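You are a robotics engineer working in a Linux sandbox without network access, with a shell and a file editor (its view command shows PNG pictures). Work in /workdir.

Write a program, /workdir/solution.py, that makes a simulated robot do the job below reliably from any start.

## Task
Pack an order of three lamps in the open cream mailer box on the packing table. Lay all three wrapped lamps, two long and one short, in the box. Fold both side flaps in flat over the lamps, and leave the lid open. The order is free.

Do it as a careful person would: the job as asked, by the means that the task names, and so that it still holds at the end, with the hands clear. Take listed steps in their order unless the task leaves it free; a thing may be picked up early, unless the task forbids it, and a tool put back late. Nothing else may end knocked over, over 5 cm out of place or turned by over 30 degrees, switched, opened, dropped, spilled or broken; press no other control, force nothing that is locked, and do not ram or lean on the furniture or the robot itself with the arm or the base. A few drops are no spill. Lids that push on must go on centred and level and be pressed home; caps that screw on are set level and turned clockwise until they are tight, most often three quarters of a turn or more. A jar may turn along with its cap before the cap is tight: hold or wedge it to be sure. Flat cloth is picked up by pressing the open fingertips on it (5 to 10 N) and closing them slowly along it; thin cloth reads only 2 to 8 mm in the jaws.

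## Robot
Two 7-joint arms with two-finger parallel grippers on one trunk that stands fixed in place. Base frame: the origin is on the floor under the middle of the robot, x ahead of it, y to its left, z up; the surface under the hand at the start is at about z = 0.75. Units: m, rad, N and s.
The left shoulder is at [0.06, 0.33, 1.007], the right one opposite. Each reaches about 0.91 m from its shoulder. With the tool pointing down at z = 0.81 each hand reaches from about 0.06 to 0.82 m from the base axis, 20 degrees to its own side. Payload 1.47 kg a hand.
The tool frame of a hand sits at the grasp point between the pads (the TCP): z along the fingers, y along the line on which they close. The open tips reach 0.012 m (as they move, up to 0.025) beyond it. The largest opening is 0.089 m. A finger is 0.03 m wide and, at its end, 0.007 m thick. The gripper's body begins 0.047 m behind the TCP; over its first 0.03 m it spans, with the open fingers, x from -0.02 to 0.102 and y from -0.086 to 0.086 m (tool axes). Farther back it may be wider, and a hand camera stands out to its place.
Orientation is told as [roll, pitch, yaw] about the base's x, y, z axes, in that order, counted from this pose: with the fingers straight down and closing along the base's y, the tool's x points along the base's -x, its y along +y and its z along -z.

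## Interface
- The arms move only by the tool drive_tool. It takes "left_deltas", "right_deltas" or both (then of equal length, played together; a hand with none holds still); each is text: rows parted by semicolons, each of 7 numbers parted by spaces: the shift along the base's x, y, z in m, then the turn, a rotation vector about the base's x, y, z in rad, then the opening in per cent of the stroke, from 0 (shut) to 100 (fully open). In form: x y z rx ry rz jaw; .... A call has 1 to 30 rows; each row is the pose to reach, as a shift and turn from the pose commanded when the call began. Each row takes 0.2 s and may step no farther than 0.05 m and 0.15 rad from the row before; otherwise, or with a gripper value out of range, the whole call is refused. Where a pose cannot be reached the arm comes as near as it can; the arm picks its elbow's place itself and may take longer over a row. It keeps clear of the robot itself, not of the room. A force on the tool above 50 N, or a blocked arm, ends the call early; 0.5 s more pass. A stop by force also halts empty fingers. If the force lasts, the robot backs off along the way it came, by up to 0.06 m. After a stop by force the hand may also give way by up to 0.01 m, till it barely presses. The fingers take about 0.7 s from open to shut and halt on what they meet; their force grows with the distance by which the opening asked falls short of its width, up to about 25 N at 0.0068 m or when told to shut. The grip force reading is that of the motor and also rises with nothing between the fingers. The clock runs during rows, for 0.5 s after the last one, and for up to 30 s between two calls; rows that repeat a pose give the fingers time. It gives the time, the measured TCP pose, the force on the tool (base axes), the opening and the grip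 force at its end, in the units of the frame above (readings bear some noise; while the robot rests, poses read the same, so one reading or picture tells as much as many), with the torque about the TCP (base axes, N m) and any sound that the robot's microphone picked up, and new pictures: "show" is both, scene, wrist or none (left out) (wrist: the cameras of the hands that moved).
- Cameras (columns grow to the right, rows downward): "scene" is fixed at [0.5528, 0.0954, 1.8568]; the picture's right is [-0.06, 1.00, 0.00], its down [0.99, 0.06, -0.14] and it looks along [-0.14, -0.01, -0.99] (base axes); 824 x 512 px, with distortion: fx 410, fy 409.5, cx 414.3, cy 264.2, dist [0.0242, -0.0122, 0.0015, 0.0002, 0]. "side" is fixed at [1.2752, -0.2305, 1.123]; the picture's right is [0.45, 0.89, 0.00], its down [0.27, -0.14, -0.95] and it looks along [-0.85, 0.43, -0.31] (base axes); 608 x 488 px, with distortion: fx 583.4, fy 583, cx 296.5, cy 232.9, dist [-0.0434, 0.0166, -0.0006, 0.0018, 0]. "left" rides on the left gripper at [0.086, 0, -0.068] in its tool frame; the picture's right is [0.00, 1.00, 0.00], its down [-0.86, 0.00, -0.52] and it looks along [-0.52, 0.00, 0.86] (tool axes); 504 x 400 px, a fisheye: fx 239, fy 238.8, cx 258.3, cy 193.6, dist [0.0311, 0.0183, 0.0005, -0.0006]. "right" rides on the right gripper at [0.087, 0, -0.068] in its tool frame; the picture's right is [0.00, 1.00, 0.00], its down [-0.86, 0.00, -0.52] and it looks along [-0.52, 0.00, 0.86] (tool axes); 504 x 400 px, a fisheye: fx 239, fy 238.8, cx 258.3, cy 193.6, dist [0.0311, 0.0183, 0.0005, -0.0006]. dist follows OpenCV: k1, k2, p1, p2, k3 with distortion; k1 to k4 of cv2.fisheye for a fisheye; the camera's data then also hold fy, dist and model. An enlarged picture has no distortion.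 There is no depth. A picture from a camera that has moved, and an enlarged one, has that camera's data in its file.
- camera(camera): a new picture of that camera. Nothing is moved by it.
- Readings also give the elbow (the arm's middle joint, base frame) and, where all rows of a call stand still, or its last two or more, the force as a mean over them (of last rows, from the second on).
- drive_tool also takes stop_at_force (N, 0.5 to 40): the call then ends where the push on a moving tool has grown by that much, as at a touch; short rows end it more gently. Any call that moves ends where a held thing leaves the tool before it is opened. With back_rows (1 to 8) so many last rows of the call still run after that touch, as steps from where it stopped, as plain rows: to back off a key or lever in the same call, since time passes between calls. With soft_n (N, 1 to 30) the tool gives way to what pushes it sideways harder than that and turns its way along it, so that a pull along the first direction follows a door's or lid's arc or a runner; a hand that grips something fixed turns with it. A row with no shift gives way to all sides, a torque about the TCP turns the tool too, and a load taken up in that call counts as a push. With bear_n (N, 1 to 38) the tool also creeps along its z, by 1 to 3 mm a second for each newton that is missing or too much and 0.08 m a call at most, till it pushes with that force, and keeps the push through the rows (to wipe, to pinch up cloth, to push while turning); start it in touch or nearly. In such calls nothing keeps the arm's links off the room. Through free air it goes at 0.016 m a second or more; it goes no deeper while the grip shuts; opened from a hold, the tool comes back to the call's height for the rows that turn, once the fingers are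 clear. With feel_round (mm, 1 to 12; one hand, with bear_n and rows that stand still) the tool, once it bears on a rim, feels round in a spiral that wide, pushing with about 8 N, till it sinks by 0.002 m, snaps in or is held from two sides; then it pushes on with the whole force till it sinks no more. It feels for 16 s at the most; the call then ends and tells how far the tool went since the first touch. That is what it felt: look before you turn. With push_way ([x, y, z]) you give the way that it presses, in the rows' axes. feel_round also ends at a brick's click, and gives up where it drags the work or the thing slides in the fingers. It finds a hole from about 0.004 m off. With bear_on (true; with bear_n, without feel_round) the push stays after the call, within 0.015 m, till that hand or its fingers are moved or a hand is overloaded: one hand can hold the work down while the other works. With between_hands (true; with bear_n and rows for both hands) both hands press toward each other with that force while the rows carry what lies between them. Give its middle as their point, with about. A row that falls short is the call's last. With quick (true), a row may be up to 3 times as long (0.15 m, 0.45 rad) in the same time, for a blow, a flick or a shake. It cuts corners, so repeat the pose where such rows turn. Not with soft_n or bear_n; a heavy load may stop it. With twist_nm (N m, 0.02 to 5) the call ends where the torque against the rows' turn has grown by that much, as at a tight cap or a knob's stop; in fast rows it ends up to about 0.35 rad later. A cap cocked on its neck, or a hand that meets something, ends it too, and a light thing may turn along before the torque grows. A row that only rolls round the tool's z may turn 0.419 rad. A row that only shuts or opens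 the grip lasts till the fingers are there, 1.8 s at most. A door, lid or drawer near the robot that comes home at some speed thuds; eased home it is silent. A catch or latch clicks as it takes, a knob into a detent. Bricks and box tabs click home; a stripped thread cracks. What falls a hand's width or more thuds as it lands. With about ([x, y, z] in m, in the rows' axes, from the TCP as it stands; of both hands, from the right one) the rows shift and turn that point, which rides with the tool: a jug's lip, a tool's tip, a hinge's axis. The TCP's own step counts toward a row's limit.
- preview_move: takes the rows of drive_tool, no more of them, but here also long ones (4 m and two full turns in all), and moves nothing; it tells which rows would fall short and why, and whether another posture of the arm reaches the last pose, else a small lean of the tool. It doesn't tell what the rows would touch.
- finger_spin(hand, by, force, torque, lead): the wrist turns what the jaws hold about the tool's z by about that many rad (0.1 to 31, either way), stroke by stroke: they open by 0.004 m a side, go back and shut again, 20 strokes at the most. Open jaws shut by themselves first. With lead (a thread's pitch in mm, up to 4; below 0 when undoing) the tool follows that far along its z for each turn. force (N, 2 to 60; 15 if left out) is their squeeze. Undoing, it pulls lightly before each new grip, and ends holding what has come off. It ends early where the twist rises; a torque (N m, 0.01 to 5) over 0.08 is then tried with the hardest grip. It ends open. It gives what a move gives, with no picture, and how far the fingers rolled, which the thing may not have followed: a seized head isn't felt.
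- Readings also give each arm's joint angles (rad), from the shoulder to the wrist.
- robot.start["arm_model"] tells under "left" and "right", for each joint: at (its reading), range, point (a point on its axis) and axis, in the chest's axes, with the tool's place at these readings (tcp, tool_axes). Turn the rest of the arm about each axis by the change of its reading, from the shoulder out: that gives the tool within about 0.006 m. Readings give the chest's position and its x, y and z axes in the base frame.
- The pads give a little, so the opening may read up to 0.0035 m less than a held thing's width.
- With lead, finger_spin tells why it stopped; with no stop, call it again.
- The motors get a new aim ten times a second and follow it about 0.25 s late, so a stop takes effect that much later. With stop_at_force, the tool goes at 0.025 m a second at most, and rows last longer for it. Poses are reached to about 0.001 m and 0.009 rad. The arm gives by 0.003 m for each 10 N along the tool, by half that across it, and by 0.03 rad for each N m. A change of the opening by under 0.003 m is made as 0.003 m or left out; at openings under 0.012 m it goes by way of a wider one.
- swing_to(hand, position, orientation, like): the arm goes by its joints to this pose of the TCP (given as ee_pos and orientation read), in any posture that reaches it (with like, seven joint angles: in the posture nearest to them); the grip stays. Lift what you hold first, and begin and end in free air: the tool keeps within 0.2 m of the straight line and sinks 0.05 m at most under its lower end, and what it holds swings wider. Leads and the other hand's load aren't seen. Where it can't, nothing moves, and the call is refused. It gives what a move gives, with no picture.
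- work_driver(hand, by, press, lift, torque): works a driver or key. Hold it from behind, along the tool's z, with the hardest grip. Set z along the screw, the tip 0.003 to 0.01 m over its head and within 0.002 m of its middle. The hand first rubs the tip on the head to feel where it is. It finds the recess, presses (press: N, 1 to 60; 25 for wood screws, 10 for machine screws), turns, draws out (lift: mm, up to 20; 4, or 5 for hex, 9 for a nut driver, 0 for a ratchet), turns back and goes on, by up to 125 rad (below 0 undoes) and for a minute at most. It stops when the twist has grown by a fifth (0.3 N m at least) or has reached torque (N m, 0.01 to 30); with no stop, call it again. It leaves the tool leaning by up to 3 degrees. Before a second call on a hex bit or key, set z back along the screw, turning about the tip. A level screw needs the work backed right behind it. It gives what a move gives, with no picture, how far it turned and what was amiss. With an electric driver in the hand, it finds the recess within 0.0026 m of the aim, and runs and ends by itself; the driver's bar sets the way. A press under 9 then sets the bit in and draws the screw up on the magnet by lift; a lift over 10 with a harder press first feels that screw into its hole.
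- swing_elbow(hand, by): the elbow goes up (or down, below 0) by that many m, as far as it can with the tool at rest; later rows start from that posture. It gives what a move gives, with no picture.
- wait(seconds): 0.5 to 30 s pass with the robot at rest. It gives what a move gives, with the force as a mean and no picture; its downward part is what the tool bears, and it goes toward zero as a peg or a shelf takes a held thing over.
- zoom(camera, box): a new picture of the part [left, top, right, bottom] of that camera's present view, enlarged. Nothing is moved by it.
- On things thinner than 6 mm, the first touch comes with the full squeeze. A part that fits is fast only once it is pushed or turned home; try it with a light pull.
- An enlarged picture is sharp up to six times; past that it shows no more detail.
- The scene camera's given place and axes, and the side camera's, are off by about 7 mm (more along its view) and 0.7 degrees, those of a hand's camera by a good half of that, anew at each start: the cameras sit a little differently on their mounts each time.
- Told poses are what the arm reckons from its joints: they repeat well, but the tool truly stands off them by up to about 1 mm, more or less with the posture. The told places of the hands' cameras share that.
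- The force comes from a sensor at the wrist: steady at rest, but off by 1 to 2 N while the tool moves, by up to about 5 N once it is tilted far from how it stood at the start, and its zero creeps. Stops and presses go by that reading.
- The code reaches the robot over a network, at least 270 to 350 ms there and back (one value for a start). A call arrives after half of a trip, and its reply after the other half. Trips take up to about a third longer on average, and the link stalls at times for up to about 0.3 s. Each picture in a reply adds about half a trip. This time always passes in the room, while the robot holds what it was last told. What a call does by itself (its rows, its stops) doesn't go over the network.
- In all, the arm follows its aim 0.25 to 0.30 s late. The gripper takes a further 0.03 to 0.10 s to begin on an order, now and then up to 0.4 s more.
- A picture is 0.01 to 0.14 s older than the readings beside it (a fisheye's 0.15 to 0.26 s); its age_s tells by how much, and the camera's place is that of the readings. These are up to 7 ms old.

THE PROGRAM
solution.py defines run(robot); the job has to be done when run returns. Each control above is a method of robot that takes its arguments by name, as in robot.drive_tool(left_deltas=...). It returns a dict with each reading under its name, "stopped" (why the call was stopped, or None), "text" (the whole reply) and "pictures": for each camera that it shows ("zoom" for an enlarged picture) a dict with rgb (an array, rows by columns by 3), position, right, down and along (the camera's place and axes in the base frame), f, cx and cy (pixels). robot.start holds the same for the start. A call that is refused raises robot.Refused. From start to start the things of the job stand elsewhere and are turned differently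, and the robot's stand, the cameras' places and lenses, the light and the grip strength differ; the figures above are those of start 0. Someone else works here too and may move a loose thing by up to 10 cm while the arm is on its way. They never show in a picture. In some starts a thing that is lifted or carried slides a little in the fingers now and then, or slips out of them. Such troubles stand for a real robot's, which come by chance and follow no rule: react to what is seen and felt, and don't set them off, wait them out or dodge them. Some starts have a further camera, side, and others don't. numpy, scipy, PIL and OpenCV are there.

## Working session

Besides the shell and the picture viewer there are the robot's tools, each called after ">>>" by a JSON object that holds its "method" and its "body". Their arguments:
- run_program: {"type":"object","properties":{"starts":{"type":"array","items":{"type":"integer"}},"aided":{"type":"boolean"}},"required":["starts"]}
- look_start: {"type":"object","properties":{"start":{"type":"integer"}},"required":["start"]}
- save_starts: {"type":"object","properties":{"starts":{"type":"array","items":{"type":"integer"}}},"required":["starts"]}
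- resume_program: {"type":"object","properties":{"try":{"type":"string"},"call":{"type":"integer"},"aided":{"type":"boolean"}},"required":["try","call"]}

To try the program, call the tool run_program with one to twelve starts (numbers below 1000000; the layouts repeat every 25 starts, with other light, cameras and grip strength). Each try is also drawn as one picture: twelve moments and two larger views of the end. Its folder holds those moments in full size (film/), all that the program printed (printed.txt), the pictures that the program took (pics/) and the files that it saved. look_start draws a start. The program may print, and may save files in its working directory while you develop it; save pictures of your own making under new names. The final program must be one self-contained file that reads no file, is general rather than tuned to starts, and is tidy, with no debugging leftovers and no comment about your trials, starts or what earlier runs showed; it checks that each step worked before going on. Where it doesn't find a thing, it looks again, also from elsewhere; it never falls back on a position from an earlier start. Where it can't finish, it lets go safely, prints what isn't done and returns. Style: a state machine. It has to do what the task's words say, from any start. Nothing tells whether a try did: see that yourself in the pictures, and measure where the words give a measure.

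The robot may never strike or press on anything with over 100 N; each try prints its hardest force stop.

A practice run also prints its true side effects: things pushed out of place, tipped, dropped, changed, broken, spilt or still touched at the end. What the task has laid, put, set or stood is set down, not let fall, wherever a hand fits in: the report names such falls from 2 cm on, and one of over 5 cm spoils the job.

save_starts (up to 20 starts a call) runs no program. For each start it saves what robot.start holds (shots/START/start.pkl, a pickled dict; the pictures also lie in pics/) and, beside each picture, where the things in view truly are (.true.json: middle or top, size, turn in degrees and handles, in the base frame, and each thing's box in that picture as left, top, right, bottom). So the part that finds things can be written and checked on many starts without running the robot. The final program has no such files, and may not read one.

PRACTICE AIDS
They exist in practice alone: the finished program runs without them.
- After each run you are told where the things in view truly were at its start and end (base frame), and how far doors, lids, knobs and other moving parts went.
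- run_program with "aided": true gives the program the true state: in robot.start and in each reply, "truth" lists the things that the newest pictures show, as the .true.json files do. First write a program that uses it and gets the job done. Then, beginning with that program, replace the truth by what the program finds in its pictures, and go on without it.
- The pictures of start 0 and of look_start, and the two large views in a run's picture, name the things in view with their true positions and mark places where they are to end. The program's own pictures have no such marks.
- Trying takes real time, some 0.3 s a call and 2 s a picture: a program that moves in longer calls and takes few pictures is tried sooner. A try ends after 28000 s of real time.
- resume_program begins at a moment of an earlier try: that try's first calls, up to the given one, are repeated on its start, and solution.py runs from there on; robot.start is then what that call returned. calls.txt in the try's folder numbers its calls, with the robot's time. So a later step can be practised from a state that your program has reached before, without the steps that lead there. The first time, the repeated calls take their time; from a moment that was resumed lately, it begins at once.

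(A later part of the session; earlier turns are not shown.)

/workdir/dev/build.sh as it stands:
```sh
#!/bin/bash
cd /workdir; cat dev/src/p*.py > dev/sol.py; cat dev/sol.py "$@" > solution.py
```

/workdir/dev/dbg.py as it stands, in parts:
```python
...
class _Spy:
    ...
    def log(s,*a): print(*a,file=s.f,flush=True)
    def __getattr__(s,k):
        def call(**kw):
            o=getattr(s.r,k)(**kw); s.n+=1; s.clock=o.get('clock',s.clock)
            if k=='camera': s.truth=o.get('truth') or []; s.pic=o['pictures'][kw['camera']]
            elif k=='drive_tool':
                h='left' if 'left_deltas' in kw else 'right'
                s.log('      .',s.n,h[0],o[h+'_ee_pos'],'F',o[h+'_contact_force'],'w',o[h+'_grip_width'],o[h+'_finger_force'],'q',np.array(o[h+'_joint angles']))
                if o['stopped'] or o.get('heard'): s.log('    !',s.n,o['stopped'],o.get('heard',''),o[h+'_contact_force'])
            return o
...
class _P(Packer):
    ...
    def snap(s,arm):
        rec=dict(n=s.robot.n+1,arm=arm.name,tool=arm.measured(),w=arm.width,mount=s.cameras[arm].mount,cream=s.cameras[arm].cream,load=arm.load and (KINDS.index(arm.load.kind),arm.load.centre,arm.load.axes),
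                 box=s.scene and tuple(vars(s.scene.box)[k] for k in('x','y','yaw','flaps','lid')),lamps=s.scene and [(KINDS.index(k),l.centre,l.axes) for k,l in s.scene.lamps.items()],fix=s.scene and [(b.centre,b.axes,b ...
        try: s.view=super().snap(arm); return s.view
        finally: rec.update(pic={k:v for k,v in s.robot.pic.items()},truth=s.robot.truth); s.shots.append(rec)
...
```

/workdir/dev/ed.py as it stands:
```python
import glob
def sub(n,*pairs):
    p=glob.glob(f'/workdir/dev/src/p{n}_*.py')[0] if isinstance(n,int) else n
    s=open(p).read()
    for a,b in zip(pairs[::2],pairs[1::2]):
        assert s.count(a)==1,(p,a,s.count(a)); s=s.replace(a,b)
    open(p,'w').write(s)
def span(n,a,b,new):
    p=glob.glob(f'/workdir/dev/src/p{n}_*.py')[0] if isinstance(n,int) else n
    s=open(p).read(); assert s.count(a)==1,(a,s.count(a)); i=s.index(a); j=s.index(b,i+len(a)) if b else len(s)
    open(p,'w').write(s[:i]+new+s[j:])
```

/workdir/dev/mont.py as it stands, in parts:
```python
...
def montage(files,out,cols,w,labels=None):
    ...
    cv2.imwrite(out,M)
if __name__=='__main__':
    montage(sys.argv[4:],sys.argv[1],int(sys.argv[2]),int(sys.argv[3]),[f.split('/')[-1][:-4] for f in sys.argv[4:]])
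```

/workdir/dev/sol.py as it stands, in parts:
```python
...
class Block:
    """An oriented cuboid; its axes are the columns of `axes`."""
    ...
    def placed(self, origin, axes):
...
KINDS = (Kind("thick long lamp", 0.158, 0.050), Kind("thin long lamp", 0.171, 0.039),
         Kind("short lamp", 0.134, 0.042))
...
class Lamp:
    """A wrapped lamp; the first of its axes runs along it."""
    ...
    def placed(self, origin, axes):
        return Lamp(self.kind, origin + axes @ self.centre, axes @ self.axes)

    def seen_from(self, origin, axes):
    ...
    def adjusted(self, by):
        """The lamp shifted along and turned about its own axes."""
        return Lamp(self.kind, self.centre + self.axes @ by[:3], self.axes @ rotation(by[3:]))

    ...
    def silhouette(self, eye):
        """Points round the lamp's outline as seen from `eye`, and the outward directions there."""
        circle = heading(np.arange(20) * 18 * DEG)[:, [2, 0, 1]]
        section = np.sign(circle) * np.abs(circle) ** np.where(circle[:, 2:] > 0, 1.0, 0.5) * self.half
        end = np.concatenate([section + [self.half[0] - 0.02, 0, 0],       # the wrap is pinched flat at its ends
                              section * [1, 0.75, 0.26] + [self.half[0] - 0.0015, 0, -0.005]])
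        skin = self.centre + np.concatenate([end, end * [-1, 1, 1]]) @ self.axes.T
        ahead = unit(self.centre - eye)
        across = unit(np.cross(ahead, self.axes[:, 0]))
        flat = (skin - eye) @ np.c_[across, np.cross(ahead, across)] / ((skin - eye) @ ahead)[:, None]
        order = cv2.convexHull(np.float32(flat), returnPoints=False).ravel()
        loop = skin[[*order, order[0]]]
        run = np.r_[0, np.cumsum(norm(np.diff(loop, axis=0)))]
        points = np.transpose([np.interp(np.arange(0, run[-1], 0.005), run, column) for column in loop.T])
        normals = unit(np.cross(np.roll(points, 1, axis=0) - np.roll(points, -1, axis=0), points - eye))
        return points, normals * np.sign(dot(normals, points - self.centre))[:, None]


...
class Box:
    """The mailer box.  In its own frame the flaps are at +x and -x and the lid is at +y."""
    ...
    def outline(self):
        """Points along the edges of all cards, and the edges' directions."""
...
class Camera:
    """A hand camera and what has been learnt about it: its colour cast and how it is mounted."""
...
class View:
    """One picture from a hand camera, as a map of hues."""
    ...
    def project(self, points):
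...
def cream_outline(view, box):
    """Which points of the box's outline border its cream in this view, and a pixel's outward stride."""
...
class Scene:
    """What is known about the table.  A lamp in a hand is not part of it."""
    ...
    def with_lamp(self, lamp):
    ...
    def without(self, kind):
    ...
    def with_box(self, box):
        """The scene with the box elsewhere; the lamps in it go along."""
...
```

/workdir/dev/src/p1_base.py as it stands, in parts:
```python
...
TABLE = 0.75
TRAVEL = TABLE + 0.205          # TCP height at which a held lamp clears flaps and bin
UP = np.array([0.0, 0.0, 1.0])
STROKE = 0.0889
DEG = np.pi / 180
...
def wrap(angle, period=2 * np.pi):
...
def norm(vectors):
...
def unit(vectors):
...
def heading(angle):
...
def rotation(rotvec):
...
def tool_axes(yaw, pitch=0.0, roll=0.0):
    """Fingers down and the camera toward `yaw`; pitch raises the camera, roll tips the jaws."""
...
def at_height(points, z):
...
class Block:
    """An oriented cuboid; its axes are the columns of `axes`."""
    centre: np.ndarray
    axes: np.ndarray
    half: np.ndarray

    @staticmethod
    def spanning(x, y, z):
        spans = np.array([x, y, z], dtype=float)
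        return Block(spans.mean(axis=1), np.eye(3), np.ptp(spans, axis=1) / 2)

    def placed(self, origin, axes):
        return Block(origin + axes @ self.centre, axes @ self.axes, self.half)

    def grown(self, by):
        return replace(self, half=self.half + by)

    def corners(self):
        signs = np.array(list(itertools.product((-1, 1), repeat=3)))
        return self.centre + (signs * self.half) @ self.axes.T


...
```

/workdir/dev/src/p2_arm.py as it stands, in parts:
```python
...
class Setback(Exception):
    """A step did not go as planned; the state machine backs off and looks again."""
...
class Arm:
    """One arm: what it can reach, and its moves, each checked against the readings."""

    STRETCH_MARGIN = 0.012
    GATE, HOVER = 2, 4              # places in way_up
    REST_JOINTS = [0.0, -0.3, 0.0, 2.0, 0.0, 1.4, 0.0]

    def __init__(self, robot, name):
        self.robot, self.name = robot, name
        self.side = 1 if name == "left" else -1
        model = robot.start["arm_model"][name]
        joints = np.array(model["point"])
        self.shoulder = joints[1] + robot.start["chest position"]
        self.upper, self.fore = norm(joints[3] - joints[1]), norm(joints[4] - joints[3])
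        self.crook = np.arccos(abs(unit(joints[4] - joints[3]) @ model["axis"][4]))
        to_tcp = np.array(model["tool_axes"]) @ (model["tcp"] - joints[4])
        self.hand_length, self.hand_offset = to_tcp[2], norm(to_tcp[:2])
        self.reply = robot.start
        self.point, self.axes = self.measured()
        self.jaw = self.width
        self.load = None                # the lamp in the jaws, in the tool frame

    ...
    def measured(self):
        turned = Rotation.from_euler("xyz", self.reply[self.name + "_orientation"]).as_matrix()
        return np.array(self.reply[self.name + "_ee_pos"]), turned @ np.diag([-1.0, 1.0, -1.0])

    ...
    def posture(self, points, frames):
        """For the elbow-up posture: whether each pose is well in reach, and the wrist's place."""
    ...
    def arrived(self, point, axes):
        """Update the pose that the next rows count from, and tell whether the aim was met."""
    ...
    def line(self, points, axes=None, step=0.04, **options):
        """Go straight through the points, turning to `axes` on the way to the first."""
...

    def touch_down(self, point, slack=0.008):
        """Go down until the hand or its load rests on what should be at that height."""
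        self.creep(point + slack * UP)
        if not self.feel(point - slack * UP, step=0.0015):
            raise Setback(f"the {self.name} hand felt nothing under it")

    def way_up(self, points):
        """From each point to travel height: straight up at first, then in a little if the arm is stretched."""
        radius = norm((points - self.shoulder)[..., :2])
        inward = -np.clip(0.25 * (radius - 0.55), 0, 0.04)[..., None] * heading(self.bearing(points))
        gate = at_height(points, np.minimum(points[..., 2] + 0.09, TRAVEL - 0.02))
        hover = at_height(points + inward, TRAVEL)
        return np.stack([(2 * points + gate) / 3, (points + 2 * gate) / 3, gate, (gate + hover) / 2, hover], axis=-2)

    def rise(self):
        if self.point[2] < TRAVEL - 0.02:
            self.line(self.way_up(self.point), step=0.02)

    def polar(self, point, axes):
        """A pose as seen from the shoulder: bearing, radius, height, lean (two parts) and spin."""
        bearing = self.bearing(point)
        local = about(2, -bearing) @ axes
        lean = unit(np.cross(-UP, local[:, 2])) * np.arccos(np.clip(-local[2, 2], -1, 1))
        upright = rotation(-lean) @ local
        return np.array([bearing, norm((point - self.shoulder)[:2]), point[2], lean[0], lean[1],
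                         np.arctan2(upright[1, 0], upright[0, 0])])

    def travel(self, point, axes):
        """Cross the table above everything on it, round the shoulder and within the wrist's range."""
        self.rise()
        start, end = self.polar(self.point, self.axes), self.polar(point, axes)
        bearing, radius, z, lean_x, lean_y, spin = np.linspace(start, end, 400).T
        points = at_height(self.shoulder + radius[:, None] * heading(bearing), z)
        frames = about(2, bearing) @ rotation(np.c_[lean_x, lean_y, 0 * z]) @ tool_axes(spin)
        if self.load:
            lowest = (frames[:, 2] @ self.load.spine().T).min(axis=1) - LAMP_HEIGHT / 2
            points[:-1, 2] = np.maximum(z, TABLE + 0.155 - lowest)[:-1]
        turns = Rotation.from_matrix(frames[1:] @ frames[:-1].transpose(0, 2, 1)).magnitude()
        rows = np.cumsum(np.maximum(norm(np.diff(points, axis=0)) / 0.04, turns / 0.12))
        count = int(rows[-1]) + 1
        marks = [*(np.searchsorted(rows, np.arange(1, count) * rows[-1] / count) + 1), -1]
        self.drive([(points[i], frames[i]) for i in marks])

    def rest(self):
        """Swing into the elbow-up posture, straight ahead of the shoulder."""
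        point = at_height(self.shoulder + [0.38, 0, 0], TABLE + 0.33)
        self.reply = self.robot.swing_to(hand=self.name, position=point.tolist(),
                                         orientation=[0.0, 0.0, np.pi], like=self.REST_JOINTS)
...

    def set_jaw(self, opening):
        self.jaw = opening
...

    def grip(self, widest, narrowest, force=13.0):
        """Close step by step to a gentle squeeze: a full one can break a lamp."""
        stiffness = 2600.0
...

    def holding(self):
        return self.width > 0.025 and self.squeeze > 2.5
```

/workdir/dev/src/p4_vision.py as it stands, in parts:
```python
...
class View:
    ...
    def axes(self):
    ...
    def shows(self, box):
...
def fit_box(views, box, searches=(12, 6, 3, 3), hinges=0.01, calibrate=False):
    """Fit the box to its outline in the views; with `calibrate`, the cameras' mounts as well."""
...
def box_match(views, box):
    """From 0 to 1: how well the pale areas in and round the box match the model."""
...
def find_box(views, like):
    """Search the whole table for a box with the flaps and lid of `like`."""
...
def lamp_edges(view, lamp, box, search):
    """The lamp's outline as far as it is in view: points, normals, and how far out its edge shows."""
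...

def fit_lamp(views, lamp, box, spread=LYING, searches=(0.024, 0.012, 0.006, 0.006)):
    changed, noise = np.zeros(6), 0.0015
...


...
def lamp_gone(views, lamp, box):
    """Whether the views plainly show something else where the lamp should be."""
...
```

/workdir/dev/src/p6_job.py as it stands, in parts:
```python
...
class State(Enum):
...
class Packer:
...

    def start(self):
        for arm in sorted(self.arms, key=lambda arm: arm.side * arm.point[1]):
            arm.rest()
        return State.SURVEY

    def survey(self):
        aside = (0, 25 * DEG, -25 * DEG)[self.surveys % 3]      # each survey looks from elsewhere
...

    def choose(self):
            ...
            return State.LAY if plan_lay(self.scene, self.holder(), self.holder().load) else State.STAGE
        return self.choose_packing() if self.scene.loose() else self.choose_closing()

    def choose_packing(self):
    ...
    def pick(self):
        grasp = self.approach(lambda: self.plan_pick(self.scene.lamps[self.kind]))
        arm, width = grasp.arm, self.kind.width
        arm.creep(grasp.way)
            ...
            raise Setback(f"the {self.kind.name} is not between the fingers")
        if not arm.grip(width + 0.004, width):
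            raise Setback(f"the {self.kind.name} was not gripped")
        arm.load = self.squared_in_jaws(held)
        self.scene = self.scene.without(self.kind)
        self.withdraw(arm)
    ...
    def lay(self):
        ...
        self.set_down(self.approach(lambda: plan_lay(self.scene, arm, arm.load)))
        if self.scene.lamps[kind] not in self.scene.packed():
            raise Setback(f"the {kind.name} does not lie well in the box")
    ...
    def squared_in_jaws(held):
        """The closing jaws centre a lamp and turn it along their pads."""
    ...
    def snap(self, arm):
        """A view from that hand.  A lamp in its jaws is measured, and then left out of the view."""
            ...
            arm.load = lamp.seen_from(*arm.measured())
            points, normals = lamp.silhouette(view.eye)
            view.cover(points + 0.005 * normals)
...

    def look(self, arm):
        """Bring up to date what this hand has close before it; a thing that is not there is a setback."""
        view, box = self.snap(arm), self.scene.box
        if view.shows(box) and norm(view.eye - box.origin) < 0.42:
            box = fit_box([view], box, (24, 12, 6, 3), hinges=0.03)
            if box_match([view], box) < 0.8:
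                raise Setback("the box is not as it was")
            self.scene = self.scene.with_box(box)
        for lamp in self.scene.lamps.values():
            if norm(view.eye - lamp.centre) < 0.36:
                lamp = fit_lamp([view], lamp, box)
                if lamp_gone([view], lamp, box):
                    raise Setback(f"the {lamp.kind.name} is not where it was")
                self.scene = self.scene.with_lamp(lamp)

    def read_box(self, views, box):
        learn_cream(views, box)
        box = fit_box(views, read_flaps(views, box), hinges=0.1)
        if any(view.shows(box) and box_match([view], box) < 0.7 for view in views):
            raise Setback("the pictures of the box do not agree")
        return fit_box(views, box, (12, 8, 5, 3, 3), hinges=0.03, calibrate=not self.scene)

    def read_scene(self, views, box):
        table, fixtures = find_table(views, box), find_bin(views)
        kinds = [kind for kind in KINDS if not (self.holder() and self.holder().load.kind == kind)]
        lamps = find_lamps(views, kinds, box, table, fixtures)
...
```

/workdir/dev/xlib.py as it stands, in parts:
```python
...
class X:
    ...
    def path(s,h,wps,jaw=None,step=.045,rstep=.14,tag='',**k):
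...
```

```bash
cd /workdir; grep -v '^      \.' runs/013_start2/log.txt | cut -c1-230 | head -70
```

```text
SURVEY 2 t8 None None slid [0. 0. 0.]
   surveyed B(0.654,0.212,210.2) f[110.7 112.5 180.4]  | box[-0.1 -0.9 -0.2] true 110.0,110.0 thin [0 0 0 1] thick[-2  1  0  0] short[0 1 0 1] fix [array([ 72.2, -34. ]), array([60. , 58.5])]
PICK 21 t55 thick long lamp None slid [0. 0. 0.]
   look 23 l z0.205 m0.00 B(0.654,0.212,210.2) f[110.7 112.5 180.4]  | box[-0.1 -0.9 -0.2] true 110.0,110.0 thin [-30   1   0  -1] thick[-1  2  0  0] short[0 1 0 1]
   look 25 l z0.121 m0.00 B(0.654,0.212,210.2) f[110.7 112.5 180.4]  | box[-0.1 -0.9 -0.2] true 110.0,110.0 thin [-45  -5   0  -7] thick[-3  2  0  0] short[0 1 0 1]
   stroke left p10 r0 c0.4 o0.074 [ 392.7 -204.9  781.1]
   look 28 l z0.031 m0.00 B(0.654,0.212,210.2) f[110.7 112.5 180.4]  | box[-0.1 -0.9 -0.2] true 110.0,110.0 thin [-45  -5   0  -7] thick[-3  1  0  0] short[0 1 0 1]
   look 35 l z0.205 m0.00 B(0.654,0.212,210.2) f[110.7 112.5 180.4]  held[-1.6 -1.8 14.7 11.3] | box[-0.1 -0.9 -0.2] true 110.0,110.0 thin [-49   1   0  -2] thick[-3  2 -4 -1] short[0 1 0 1]
LAY 35 t82 thick long lamp None slid [0. 0. 0.]
   look 37 l z0.205 m0.96 B(0.654,0.212,210.1) f[110.7 111.2 181.3]  held[ 0.  -2.1 17.7 12.2] | box[-0.2 -0.3 -0.4] true 110.0,110.0 thin [-49   1   0  -2] thick[-1  3 -6  0]t2 short[0 1 0 1]
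   look 39 l z0.131 m0.94 B(0.653,0.213,209.9) f[110.7 111.7 181. ]  held[-1.2 -1.4 20.2 11.1] | box[-1.2  0.5 -0.5] true 110.0,110.0 thin [-49   1   0  -2] thick[-2  3 -9  0]t3 short[0 1 0 1]
   stroke left p11 r0 c0.0 o0.058 [651.1 210.5 794.1]
SETBACK lay 42 Setback('the left hand felt nothing under it')
SURVEY 43 t102 thick long lamp None slid [0. 0. 0.]
   surveyed B(0.655,0.211,210.2) f[110.7 112.9 181.3]  held[-1.  -1.1 19.8 13.3] | box[ 0.6 -1.4 -0.3] true 110.0,110.0 thin [0 1 0 1] thick[-1  2 -9  0]t24 short[0 0 0 0] fix [array([ 69.7, -33.7]), array([59.5, 58.5]), array([10
LAY 61 t146 thick long lamp None slid [0. 0. 0.]
   look 64 l z0.205 m0.94 B(0.653,0.211,210.4) f[110.1 112.9 181.1]  held[ 1.7 -1.5 18.7 12. ] | box[-1.1 -1.9 -0. ] true 110.0,110.0 thin [0 1 0 1] thick[ 0  2 -7  0]t4 short[0 0 0 0]
   look 66 l z0.132 m0.95 B(0.653,0.211,210.2) f[111.1 112.9 181. ]  held[ 2.2 -1.5 19.8 11.3] | box[-0.7 -1.6 -0.2] true 110.0,110.0 thin [0 1 0 1] thick[ 1  1 -8  0]t2 short[0 0 0 0]
   stroke left p11 r0 c0.0 o0.058 [657.9 215.  793. ]
SETBACK lay 69 Setback('the left hand felt nothing under it')
SURVEY 70 t174 thick long lamp None slid [0. 0. 0.]
SETBACK survey 82 Setback('the right hand fell short')
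SURVEY 82 t204 thick long lamp None slid [0. 0. 0.]
   surveyed B(0.654,0.211,210.2) f[110.8 112.1 181.2]  held[ 0.7 -0.8 18.6 -2.7] | box[ 0.2 -1.5 -0.2] true 110.0,110.0 thin [-1  0  0  1] thick[-3  2 -6 -4]t27 short[0 1 0 1] fix [array([ 70.1, -33.9]), array([59.5, 58.5])]
LAY 101 t259 thick long lamp None slid [0. 0. 0.]
   look 103 l z0.205 m0.95 B(0.654,0.211,210.2) f[110.5 111.9 180.9]  held[ 0.9 -1.  19.5 -6.8] | box[-0.3 -1.5 -0.2] true 110.0,110.0 thin [-1  0  0  1] thick[-5  3 -7 -1]t13 short[0 1 0 1]
   look 105 l z0.133 m0.93 B(0.653,0.213,209.8) f[110.5 112.  180.5]  held[ 0.8 -1.  19.3 -5.4] | box[-0.9  0.4 -0.6] true 110.0,110.0 thin [-1  0  0  1] thick[-5  3 -6  0]t12 short[0 1 0 1]
   stroke left p-5 r1 c1.3 o0.058 [643.9 206.7 793.3]
    ! 108 stopped in row 11 (left hand): the force on the tool changed by as much as was asked; the commanded pose now lies on the row's line, as far along as the tool got  [-0.5, -0.3, 0.4]
   look 111 l z0.205 m0.97 B(0.651,0.213,210.7) f[111.4 112.  180.6] thick[ 7 -1 24 -2] | box[-2.7  0.6  0.2] true 110.0,110.0 thin [-1  0  0  1] thick[-3  2  0  0] short[0 1 0 1]
NUDGE 111 t282 thick long lamp 1 slid [0. 0. 0.]
   look 113 l z0.205 m0.96 B(0.654,0.211,210.1) f[111.8 111.7 180.9] thick[ 8 -4 24 -1] | box[-0.2 -2.  -0.3] true 110.0,110.0 thin [-1  0  0  1] thick[-3  2  0  0] short[0 1 0 1]
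   look 115 l z0.126 m0.96 B(0.652,0.213,210.2) f[111.7 111.9 180.7] thick[ 9 -1 24 -2] | box[-2.1  0.7 -0.3] true 110.0,110.0 thin [-1  0  0  1] thick[-4  2  0 -1] short[0 1 0 1]
   stroke left p10 r0 c0.8 o0.000 [654.8 186.  785.7]
   look 121 l z0.205 m0.97 B(0.654,0.211,210.2) f[111.7 111.8 181.7] thick[ 7 61 24 -1] | box[-0.4 -1.1 -0.2] true 110.0,110.0 thin [-1  0  0  1] thick[ 2 -1  0  0] short[0 1 0 1]
PICK 121 t303 thin long lamp 1 slid [0. 0. 0.]
   look 123 l z0.205 m0.07 B(0.654,0.211,210.2) f[111.7 111.8 181.7] thick[ 7 61 24 -1] | box[-0.4 -1.1 -0.2] true 110.0,110.0 thin [-1 -1  0  0] thick[ 2 -1  0  0] short[-1  2  0 -1]
   look 125 l z0.122 m0.00 B(0.654,0.211,210.2) f[111.7 111.8 181.7] thick[ 7 61 24 -1] | box[-0.4 -1.1 -0.2] true 110.0,110.0 thin [1 0 0 0] thick[ 2 -1  0  0] short[ 0  2  0 -2]
   stroke left p10 r0 c0.7 o0.063 [327.6  59.4 782.4]
   look 128 l z0.032 m0.00 B(0.654,0.211,210.2) f[111.7 111.8 181.7] thick[ 7 61 24 -1] | box[-0.4 -1.1 -0.2] true 110.0,110.0 thin [0 0 0 0] thick[ 2 -1  0  0] short[ 1  5  0 -5]
SETBACK pick 131 Setback('the thin long lamp was not gripped')
SURVEY 132 t326 thin long lamp 1 slid [0. 0. 0.]
SETBACK survey 150 Setback('the thin long lamp is not to be seen')
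SURVEY 150 t375 thin long lamp 1 slid [0. 0. 0.]
SETBACK survey 162 Setback('the right hand fell short')
SURVEY 162 t410 thin long lamp 1 slid [0. 0. 0.]
SETBACK survey 181 Setback('the thin long lamp is not to be seen')
SURVEY 181 t466 thin long lamp 1 slid [0. 0. 0.]
SETBACK survey 191 Setback('the right hand fell short')
SURVEY 191 t498 thin long lamp 1 slid [0. 0. 0.]
SETBACK survey 204 Setback('the right hand fell short')
SURVEY 204 t532 thin long lamp 1 slid [0. 0. 0.]
SETBACK survey 223 Setback('the thin long lamp is not to be seen')
SURVEY 223 t588 thin long lamp 1 slid [0. 0. 0.]
SETBACK survey 241 Setback('the thin long lamp is not to be seen')
SURVEY 241 t642 thin long lamp 1 slid [0. 0. 0.]
SETBACK survey 253 Setback('the right hand fell short')
SURVEY 253 t681 thin long lamp 1 slid [0. 0. 0.]
    ! 271 stopped in row 8 (left hand): the held thing left the tool; the commanded pose is now the measured one  [0.0, 0.4, 0.4]
SETBACK survey 271 Setback('stopped in row 8 (left hand): the held thing left the tool; the commanded pose is now the measured one')
SURVEY 271 t734 thin long lamp 1 slid [0. 0. 0.]
   surveyed B(0.654,0.212,210.3) f[110.6 113.1 181.8] thick[ 7 61 24 -2] thin [-25 -21  24 -44] | box[ 0.4 -1.5 -0. ] true 110.0,110.1 thin [-1  0  0  1] thick[-1 -1  0  0] short[1 0 0 1] fix [array([ 69.7, -33.7]), array([60. , 5
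SETBACK choose 289 Setback('no lamp can be grasped')
DONE 290 t790 thin long lamp 1 slid [0. 0. 0.]
```

```bash
cd /workdir; grep -E '^      \. (2[6-9]|3[0-8]|4[0-2]|7[6-9]|8[0-2]|10[4-9]|11[6-9]|12[6-9]|13[0-5]|19[01]|26[5-9]) ' runs/013_start2/log.txt | cut -c8-150; python dev/mont.py dev/m.png 4 480 runs/013_start2/pics/{028,035,039,066,105,111,121,128}_left.png
```

```text
 26 l [0.3932, -0.2045, 0.8717] F [-0.1, 0.0, 0.0] w 0.0739 0.1 q [ 1.3  0.8 -0.4  1.3  0.1  1.2  2. ]
 27 l [0.3924, -0.2044, 0.7807] F [0.1, -0.2, 0.0] w 0.0739 0.0 q [ 1.3  0.9 -0.4  1.4  0.2  1.1  2. ]
 29 l [0.3925, -0.2046, 0.7812] F [0.0, -0.1, 0.0] w 0.0539 0.0 q [ 1.3  0.9 -0.4  1.4  0.2  1.1  2. ]
 30 l [0.3925, -0.2046, 0.7812] F [0.2, 0.0, 0.2] w 0.0499 0.4 q [ 1.3  0.9 -0.4  1.4  0.2  1.1  2. ]
 31 l [0.3927, -0.2047, 0.7816] F [0.3, 0.0, 0.6] w 0.0487 6.1 q [ 1.3  0.9 -0.4  1.4  0.2  1.1  2. ]
 32 l [0.3926, -0.2047, 0.7816] F [0.1, 0.1, 0.5] w 0.0493 6.3 q [ 1.3  0.9 -0.4  1.4  0.2  1.1  2. ]
 33 l [0.3927, -0.2047, 0.7817] F [-0.4, 0.6, 2.4] w 0.0484 12.2 q [ 1.3  0.9 -0.4  1.4  0.2  1.1  2. ]
 34 l [0.382, -0.1876, 0.9544] F [0.0, 0.3, -0.6] w 0.0484 11.8 q [ 1.4  0.6 -0.4  1.3  0.1  1.4  2. ]
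 36 l [0.6394, 0.2119, 0.9551] F [-0.1, -0.2, -0.8] w 0.0484 11.5 q [ 0.7  0.3 -0.6  1.7  0.1  1.   0.7]
 38 l [0.6514, 0.2087, 0.8809] F [-0.1, -0.1, -0.3] w 0.0484 11.4 q [ 0.7  0.5 -0.5  1.8  0.1  0.8  0.7]
 40 l [0.6511, 0.2103, 0.8843] F [-0.2, 0.4, -0.6] w 0.0484 11.8 q [ 0.7  0.5 -0.5  1.8  0.1  0.8  0.6]
 41 l [0.6507, 0.2104, 0.8014] F [-0.2, 0.0, -0.5] w 0.0484 11.8 q [ 0.6  0.6 -0.5  1.8  0.2  0.6  0.6]
 42 l [0.6513, 0.2109, 0.7857] F [-0.2, 0.2, 0.1] w 0.0484 11.5 q [ 0.6  0.6 -0.4  1.8  0.2  0.6  0.6]
 76 r [0.4403, -0.2995, 1.0796] F [0.3, 0.5, -0.1] w 0.0887 0.0 q [ 1.4 -0.8 -0.8  2.1 -0.7  1.6  1.1]
 78 r [0.5202, -0.2503, 1.1003] F [-0.6, 0.3, 1.5] w 0.0887 0.1 q [ 1.8 -1.2 -1.   2.  -0.9  1.4 -0.1]
 80 r [0.617, 0.0575, 0.9826] F [-0.7, 0.8, 2.2] w 0.0887 0.0 q [ 2.6 -1.3 -1.5  1.7 -1.3  0.9 -0.5]
 82 r [0.6007, 0.1228, 0.9954] F [-0.5, 0.7, 1.0] w 0.0887 0.0 q [ 3.1 -1.1 -1.6  1.3 -1.4  1.3  1.4]
 104 l [0.6444, 0.2052, 0.8832] F [-0.3, -0.1, 0.0] w 0.0473 8.9 q [ 0.7  0.7 -0.7  1.5  0.5  1.3  0.4]
 106 l [0.6438, 0.2065, 0.8836] F [-0.5, -0.1, -0.3] w 0.0473 8.2 q [ 0.7  0.7 -0.7  1.5  0.5  1.2  0.4]
 107 l [0.6436, 0.2068, 0.8009] F [-0.3, -0.1, -0.3] w 0.0473 8.5 q [ 0.7  0.8 -0.7  1.6  0.6  1.1  0.3]
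 108 l [0.6445, 0.2068, 0.7897] F [-0.5, -0.3, 0.4] w 0.0473 8.2 q [ 0.7  0.8 -0.6  1.6  0.6  1.   0.3]
 109 l [0.6445, 0.2067, 0.7897] F [-0.4, -0.2, 0.2] w 0.0583 0.0 q [ 0.7  0.8 -0.6  1.6  0.6  1.   0.3]
 116 l [0.6185, 0.2475, 0.8757] F [-0.3, -0.1, 0.3] w 0.0 20.7 q [ 0.9  0.5 -0.8  1.9  0.3  0.8  0.5]
 117 l [0.6188, 0.2488, 0.7858] F [-0.3, -0.1, 0.2] w 0.0 21.0 q [ 0.8  0.6 -0.7  2.   0.5  0.6  0.4]
 118 l [0.655, 0.1859, 0.7858] F [-0.3, 0.1, 0.1] w 0.0 20.1 q [ 0.8  0.7 -0.6  1.7  0.4  0.7  0.5]
 119 l [0.6514, 0.1909, 0.7857] F [-0.5, -0.2, 0.1] w 0.0 20.6 q [ 0.8  0.7 -0.6  1.8  0.4  0.7  0.5]
 126 l [0.3282, 0.0595, 0.8728] F [-0.2, -0.2, 0.3] w 0.0632 0.1 q [ 1.3 -0.1 -0.5  2.4  0.1  0.9 -2.2]
 127 l [0.3279, 0.0593, 0.7827] F [-0.1, -0.1, 0.5] w 0.0632 0.0 q [ 1.2  0.1 -0.5  2.5  0.4  0.7 -2.4]
 129 l [0.3277, 0.0593, 0.7827] F [-0.3, -0.2, 0.5] w 0.0432 0.1 q [ 1.2  0.1 -0.5  2.5  0.4  0.6 -2.4]
 130 l [0.3277, 0.0593, 0.7827] F [-0.1, -0.2, 0.4] w 0.0391 0.0 q [ 1.2  0.1 -0.5  2.5  0.4  0.6 -2.4]
 131 l [0.3277, 0.0593, 0.7827] F [-0.2, 0.0, 0.8] w 0.0365 2.3 q [ 1.2  0.1 -0.5  2.5  0.4  0.7 -2.4]
 132 l [0.3282, 0.0597, 0.9552] F [-0.2, -0.3, -0.1] w 0.0365 2.9 q [ 1.3 -0.3 -0.5  2.3  0.   1.1 -2.1]
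 133 l [0.4401, 0.3002, 1.0802] F [-0.3, -0.3, -0.3] w 0.0365 2.7 q [ 0.5 -0.4 -0.3  2.2 -0.2  1.3  0.7]
 135 l [0.52, 0.2505, 1.1] F [0.0, 0.5, 0.0] w 0.0365 3.4 q [ 0.9 -0.4 -0.7  2.1  0.1  1.1 -0.8]
 191 r [0.4451, 0.1813, 1.0336] F [0.0, -0.5, 0.6] w 0.0887 0.1 q [ 3.1 -1.  -1.6  1.4 -0.7  1.3 -1.5]
 266 r [0.595, 0.1733, 1.0074] F [0.7, 0.5, 0.1] w 0.0887 0.0 q [ 1.3  1.  -1.   0.8  0.5  1.3  1.4]
 268 r [0.351, -0.574, 1.1294] F [0.7, 0.1, -0.2] w 0.0887 0.0 q [ 1.6  0.4 -2.5  1.9  0.3  1.6 -0.2]
 269 l [0.6847, 0.2273, 1.0162] F [-0.2, 0.0, -0.3] w 0.036 1.3 q [ 2.6 -1.4 -1.   1.1 -1.4  1.9 -1. ][ WARN:0@0.013] global loadsave.cpp:275 findDecoder imread_('runs/013_start2/pics/028_left.png'): can't open/read file: check file path/integrity
Traceback (most recent call last):
  File "/workdir/dev/mont.py", line 17, in <module>
    montage(sys.argv[4:],sys.argv[1],int(sys.argv[2]),int(sys.argv[3]),[f.split('/')[-1][:-4] for f in sys.argv[4:]])
    ~~~~~~~^^^^^^^^^^^^^^^^^^^^^^^^^^^^^^^^^^^^^^^^^^^^^^^^^^^^^^^^^^^^^^^^^^^^^^^^^^^^^^^^^^^^^^^^^^^^^^^^^^^^^^^^^^
  File "/workdir/dev/mont.py", line 6, in montage
    h=int(im.shape[0]*w/im.shape[1])
          ^^^^^^^^
AttributeError: 'NoneType' object has no attribute 'shape'
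```

View /workdir/dev/m.png

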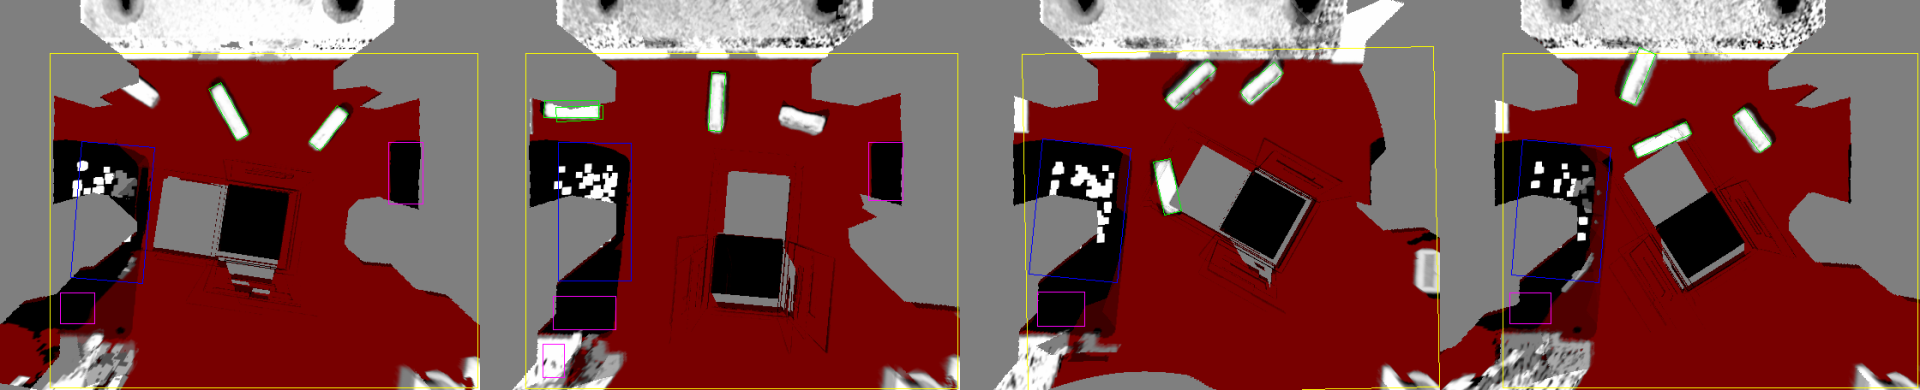

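```bash
cd /workdir; cat > dev/rp.py <<'E'
"""replay: python dev/rp.py RUNDIR cols width n1 n2 ...  -> dev/m.png (model before the look drawn in)"""
import pickle,sys,glob,time
sys.path.insert(0,'/workdir/dev')
from mont import *
from sol import *
np.set_printoptions(precision=1,suppress=True,linewidth=170)
def load(d): return {r['n']:r for r in pickle.load(open(glob.glob(f'/workdir/runs/{d}')[0]+'/shots.pkl','rb'))}
def view(r,cam=None):
    c=cam or Camera(r['pic'])
    if not cam: c.mount=r['mount']; c.cream=r['cream']
    return View(c,r['pic'],r['tool'],r['w'])
def scene(r):
    if not r['box']: return None
    F=[Block(*b) for b in r['fix']]
    return Scene(Box(*r['box']),{KINDS[k]:Lamp(KINDS[k],c,a) for k,c,a in r['lamps']},F[0],F[1:])
def held(r): return r['load'] and Lamp(KINDS[r['load'][0]],*r['load'][1:])
def draw(r,v=None,box=None,lamps=None):
    v=v or view(r); sc=scene(r); im=r['pic']['rgb'][...,::-1].copy()
    box=box or (sc and sc.box)
    if lamps is None: lamps=(list(sc.lamps.values()) if sc else [])+([held(r).placed(*r['tool'])] if r['load'] else [])
    if box:
        for q in v.project(box.outline()[0][cream_outline(v,box)[0]]): cv2.circle(im,np.int32(q.round()),1,(0,0,255),-1)
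    for l in lamps:
        for q in v.project(l.silhouette(v.eye)[0]): cv2.circle(im,np.int32(q.round()),1,(0,255,0),-1)
    cv2.putText(im,f"{r['n']} {r['state']}",(5,20),0,.6,(0,255,255),2)
    return im
if __name__=='__main__':
    S=load(sys.argv[1]); montage([draw(S[int(n)]) for n in sys.argv[4:]],'/workdir/dev/m.png',int(sys.argv[2]),int(sys.argv[3]))
E
python dev/rp.py 013_start2 4 420 28 35 66 105 111 115 121 128; du -sh runs/013_start2; df -h /workdir | tail -1
```

```text
101M	runs/013_start2
/dev/vda        252G  1.8G   80G   3% /
```

View /workdir/dev/m.png

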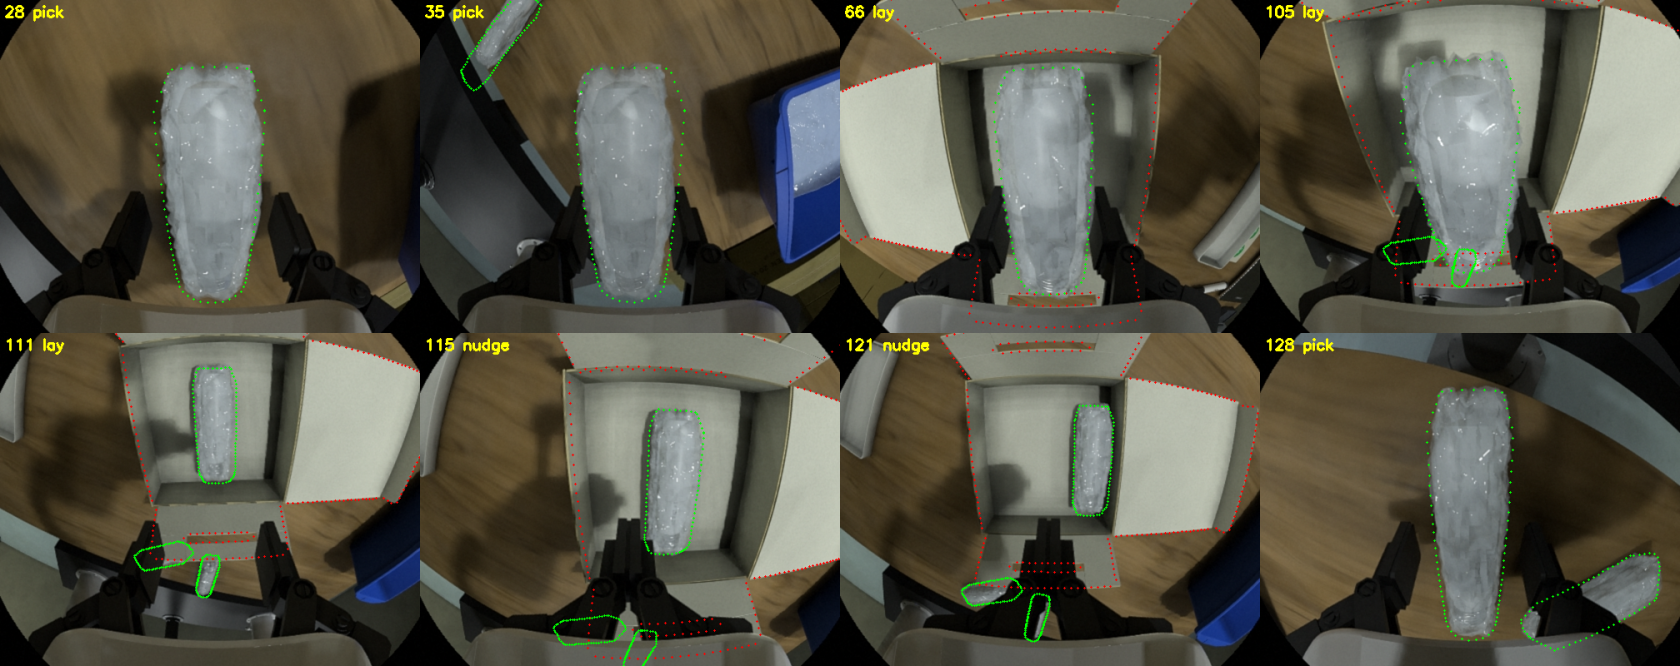

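```bash
cd /workdir; python - <<'E'
import sys; sys.path.insert(0,'dev')
from rp import *
S=load('013_start2'); ims=[]
for n,(x0,y0) in((115,(150,10)),(115,(340,10)),(121,(120,20)),(121,(310,20))):
    r=S[n]; v=view(r); im=r['pic']['rgb'][...,::-1]; 
    ims.append(np.vstack([im[y0:y0+70,x0:x0+90],np.uint8(np.dstack([v.pale*255]*3))[y0:y0+70,x0:x0+90]]))
montage(ims,'dev/m.png',4,360)
E
```

```text
(no output)
```

View /workdir/dev/m.png

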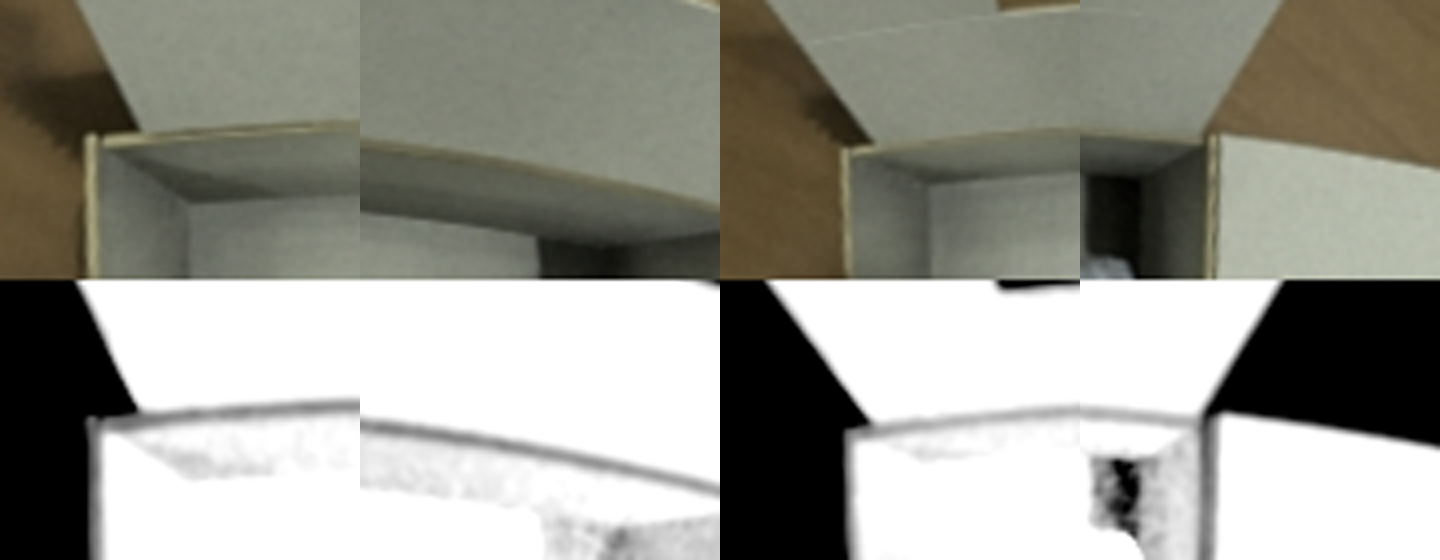

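```bash
cd /workdir; python - <<'E'
import sys; sys.path.insert(0,'/workdir/dev')
from ed import *
sub(2,'''    GATE, HOVER = 2, 4              # places in way_up
    REST_JOINTS = [0.0, -0.3, 0.0, 2.0, 0.0, 1.4, 0.0]
''','''    GATE, HOVER = 2, -1             # places in way_up
''','''        self.upper, self.fore =''','''        self.yaw_sense = model["axis"][0][2]
        self.upper, self.fore =''')
span(2,'        radius = norm((points - self.shoulder)[..., :2])','    def set_jaw','''        radius = norm((points - self.shoulder)[..., :2])
        inward = -np.clip(0.4 * (radius - 0.55), 0, 0.06)[..., None] * heading(self.bearing(points))
        gate = at_height(points, np.minimum(points[..., 2] + 0.09, TRAVEL - 0.02))
        hover = at_height(points + inward, TRAVEL)
        return np.stack([*np.linspace(points, gate, 4)[1:], *np.linspace(gate, hover, 4)[1:]], axis=-2)

    def rise(self):
        if self.point[2] < TRAVEL - 0.02:
            self.line(self.way_up(self.point), step=0.025)

    def swing(self, point, axes):
        """Go by the joints to the elbow-up posture for that pose; rows alone let the elbow wander."""
        bearing = self.bearing(point)
        spin = wrap(bearing - np.arctan2(axes[1, 0] + axes[0, 1], axes[0, 0] - axes[1, 1]))
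        stretch = norm(self.posture(point, axes)[1] - self.shoulder) - 0.35
        like = [self.yaw_sense * bearing, 3.5 * stretch - 0.2, 0, 2 - 4 * stretch, 0, 1.2, self.yaw_sense * spin]
        orientation = Rotation.from_matrix(axes @ TOLD_ZERO).as_euler("xyz")
        self.reply = self.robot.swing_to(hand=self.name, position=point.tolist(), orientation=orientation.tolist(),
                                         like=[float(angle) for angle in like])
        if not self.arrived(point, axes):
            raise Setback(self.reply["stopped"] or f"the {self.name} hand fell short")

    def travel(self, point, axes):
        """Cross the table above everything on it, in two swings if it is far round."""
        self.rise()
        start, end = self.bearing(self.point), self.bearing(point)
        if abs(end - start) > 80 * DEG:
            halfway = (start + end) / 2
            self.swing(at_height(self.shoulder + 0.45 * heading(halfway), TRAVEL + 0.04), tool_axes(halfway))
        self.swing(point, axes)

    def park(self):
        """Go out of the other arm's way."""
        bearing = self.side * 35 * DEG
        point = at_height(self.shoulder + 0.38 * heading(bearing), TABLE + 0.38)
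        if norm(point - self.point) > 0.02:
            self.travel(point, tool_axes(bearing))

''')
span(2,'    def grip(','    def holding','''    def grip(self, width, force=13.0):
        """Close step by step to a gentle squeeze: a full one can break a lamp."""
        stiffness = 2600.0
        for opening in np.arange(width + 0.004, 0.022, -0.004):
            self.set_jaw(opening)
            if self.squeeze > 2 and self.width > opening + 0.001:
                if self.squeeze < force - 2:
                    wanted = opening - (force - self.squeeze) / stiffness
                    if opening - wanted < 0.0032:       # the jaws make no smaller step
                        self.set_jaw(opening + 0.0032)
                    self.set_jaw(wanted)
                break
        return self.holding()

''')
sub(2,'turned @ np.diag([-1.0, 1.0, -1.0])','turned @ TOLD_ZERO','return self.width > 0.025 and self.squeeze > 2.5','return self.width > max(0.025, self.jaw + 0.0006) and self.squeeze > 1')
sub(1,'''TRAVEL = TABLE + 0.205          # TCP height at which a held lamp clears flaps and bin
''','''TRAVEL = TABLE + 0.25           # TCP height from which a swing keeps a held lamp over flaps and bin
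TOLD_ZERO = np.diag([-1.0, 1.0, -1.0])      # the tool's axes where its orientation reads zero
''')
sub(3,'''    axes: np.ndarray

    @property
    def yaw''','''    axes: np.ndarray
    traced: tuple = None        # while held: its outline as the camera saw it when gripped, in its own frame

    @property
    def yaw''','return Lamp(self.kind, origin + axes @ self.centre, axes @ self.axes)','return replace(self, centre=origin + axes @ self.centre, axes=axes @ self.axes)',
'return Lamp(self.kind, self.centre + self.axes @ by[:3], self.axes @ rotation(by[3:]))','return replace(self, centre=self.centre + self.axes @ by[:3], axes=self.axes @ rotation(by[3:]))',
'''        circle = heading''','''        if self.traced:
            return self.centre + self.traced[0] @ self.axes.T, self.traced[1] @ self.axes.T
        circle = heading''')
sub(4,'def fit_lamp(','''def trace_lamp(view, lamp, box):
    """The lamp with its own lumpy outline, by which a small slide in the jaws shows."""
    points, normals, misses = lamp_edges(view, lamp, box, 0.008)
    found = np.isfinite(misses)
    points = (points + misses[:, None] * normals - lamp.centre)[found]
    return replace(lamp, traced=(points @ lamp.axes, normals[found] @ lamp.axes) if found.sum() > 20 else None)


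def in_good_view(view, lamp, box):
    shown = len(lamp_edges(view, lamp, box, 0.001)[0]) / len(lamp.silhouette(view.eye)[0])
    return shown > 0.5 and unit(view.eye - lamp.centre)[2] > 0.65


def fit_lamp(''')
span(6,'    def start(self):','    def survey','''    def start(self):
        for arm in sorted(self.arms, key=lambda arm: arm.side * arm.point[1]):
            arm.park()
        return State.SURVEY

''')
span(6,'        if not arm.grip(width + 0.004, width):','        self.scene = self.scene.without','''        if not arm.grip(self.kind.width):
            arm.set_jaw(grasp.opening)
            raise Setback(f"the {self.kind.name} was not gripped")
        lamp = self.squared_in_jaws(held).placed(*arm.measured())
        arm.load = trace_lamp(self.snap(arm), lamp, self.scene.box).seen_from(*arm.measured())
''')
sub(6,'arm, width = grasp.arm, self.kind.width','arm = grasp.arm','points, normals = lamp.silhouette(view.eye)','points, normals = replace(lamp, traced=None).silhouette(view.eye)',
'''        return self.choose_packing() if''','''        if len(self.scene.lamps) < len(KINDS):
            return State.SURVEY
        return self.choose_packing() if''')
span(6,'    def look(self, arm):','    def read_box','''    def look(self, arm):
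        """Bring up to date what this hand has close before it, and search for what has gone from its place."""
        view, box = self.snap(arm), self.scene.box
        if view.shows(box) and norm(view.eye - box.origin) < 0.45:
            box = fit_box([view], box, (24, 12, 6, 3), hinges=0.03)
            if box_match([view], box) < 0.8:
                box = find_box([view], self.scene.box)
                if not view.shows(box) or box_match([view], box) < 0.88:
                    raise Setback("the box is not as it was")
            self.scene = self.scene.with_box(box)
        for kind, lamp in self.scene.lamps.items():
            if in_good_view(view, lamp, box):
                lamp = fit_lamp([view], lamp, box)
                if lamp_gone([view], lamp, box):
                    print(f"The {kind.name} is not where it was.")
                    self.scene = self.scene.without(kind)
                else:
                    self.scene = self.scene.with_lamp(lamp)

    def lamp(self, kind):
        if kind not in self.scene.lamps:
            raise Setback(f"the {kind.name} has to be found again")
        return self.scene.lamps[kind]

''')
s=open('/workdir/dev/src/p6_job.py').read().replace('self.scene.lamps[self.kind]','self.lamp(self.kind)').replace('if self.scene.lamps[kind] not in','if self.lamp(kind) not in'); open('/workdir/dev/src/p6_job.py','w').write(s)
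sub(2,'''    def touch_down(self, point, slack=0.008):''','''    def touch_down(self, point):''','point + slack * UP','point + 0.008 * UP','point - slack * UP','point - 0.015 * UP')
sub('/workdir/dev/dbg.py',"""elif k=='drive_tool':
                h='left' if 'left_deltas' in kw else 'right'""","""else:
                h=kw.get('hand') or ('left' if 'left_deltas' in kw else 'right')""","s.log('      .',s.n,h[0],","s.log('      .',s.n,k[0],'t%.1f'%s.clock,h[0],",",arm.load.centre,arm.load.axes)",",arm.load.centre,arm.load.axes,arm.load.traced)")
E
bash dev/build.sh dev/dbg.py
```

```text
(no output)
```

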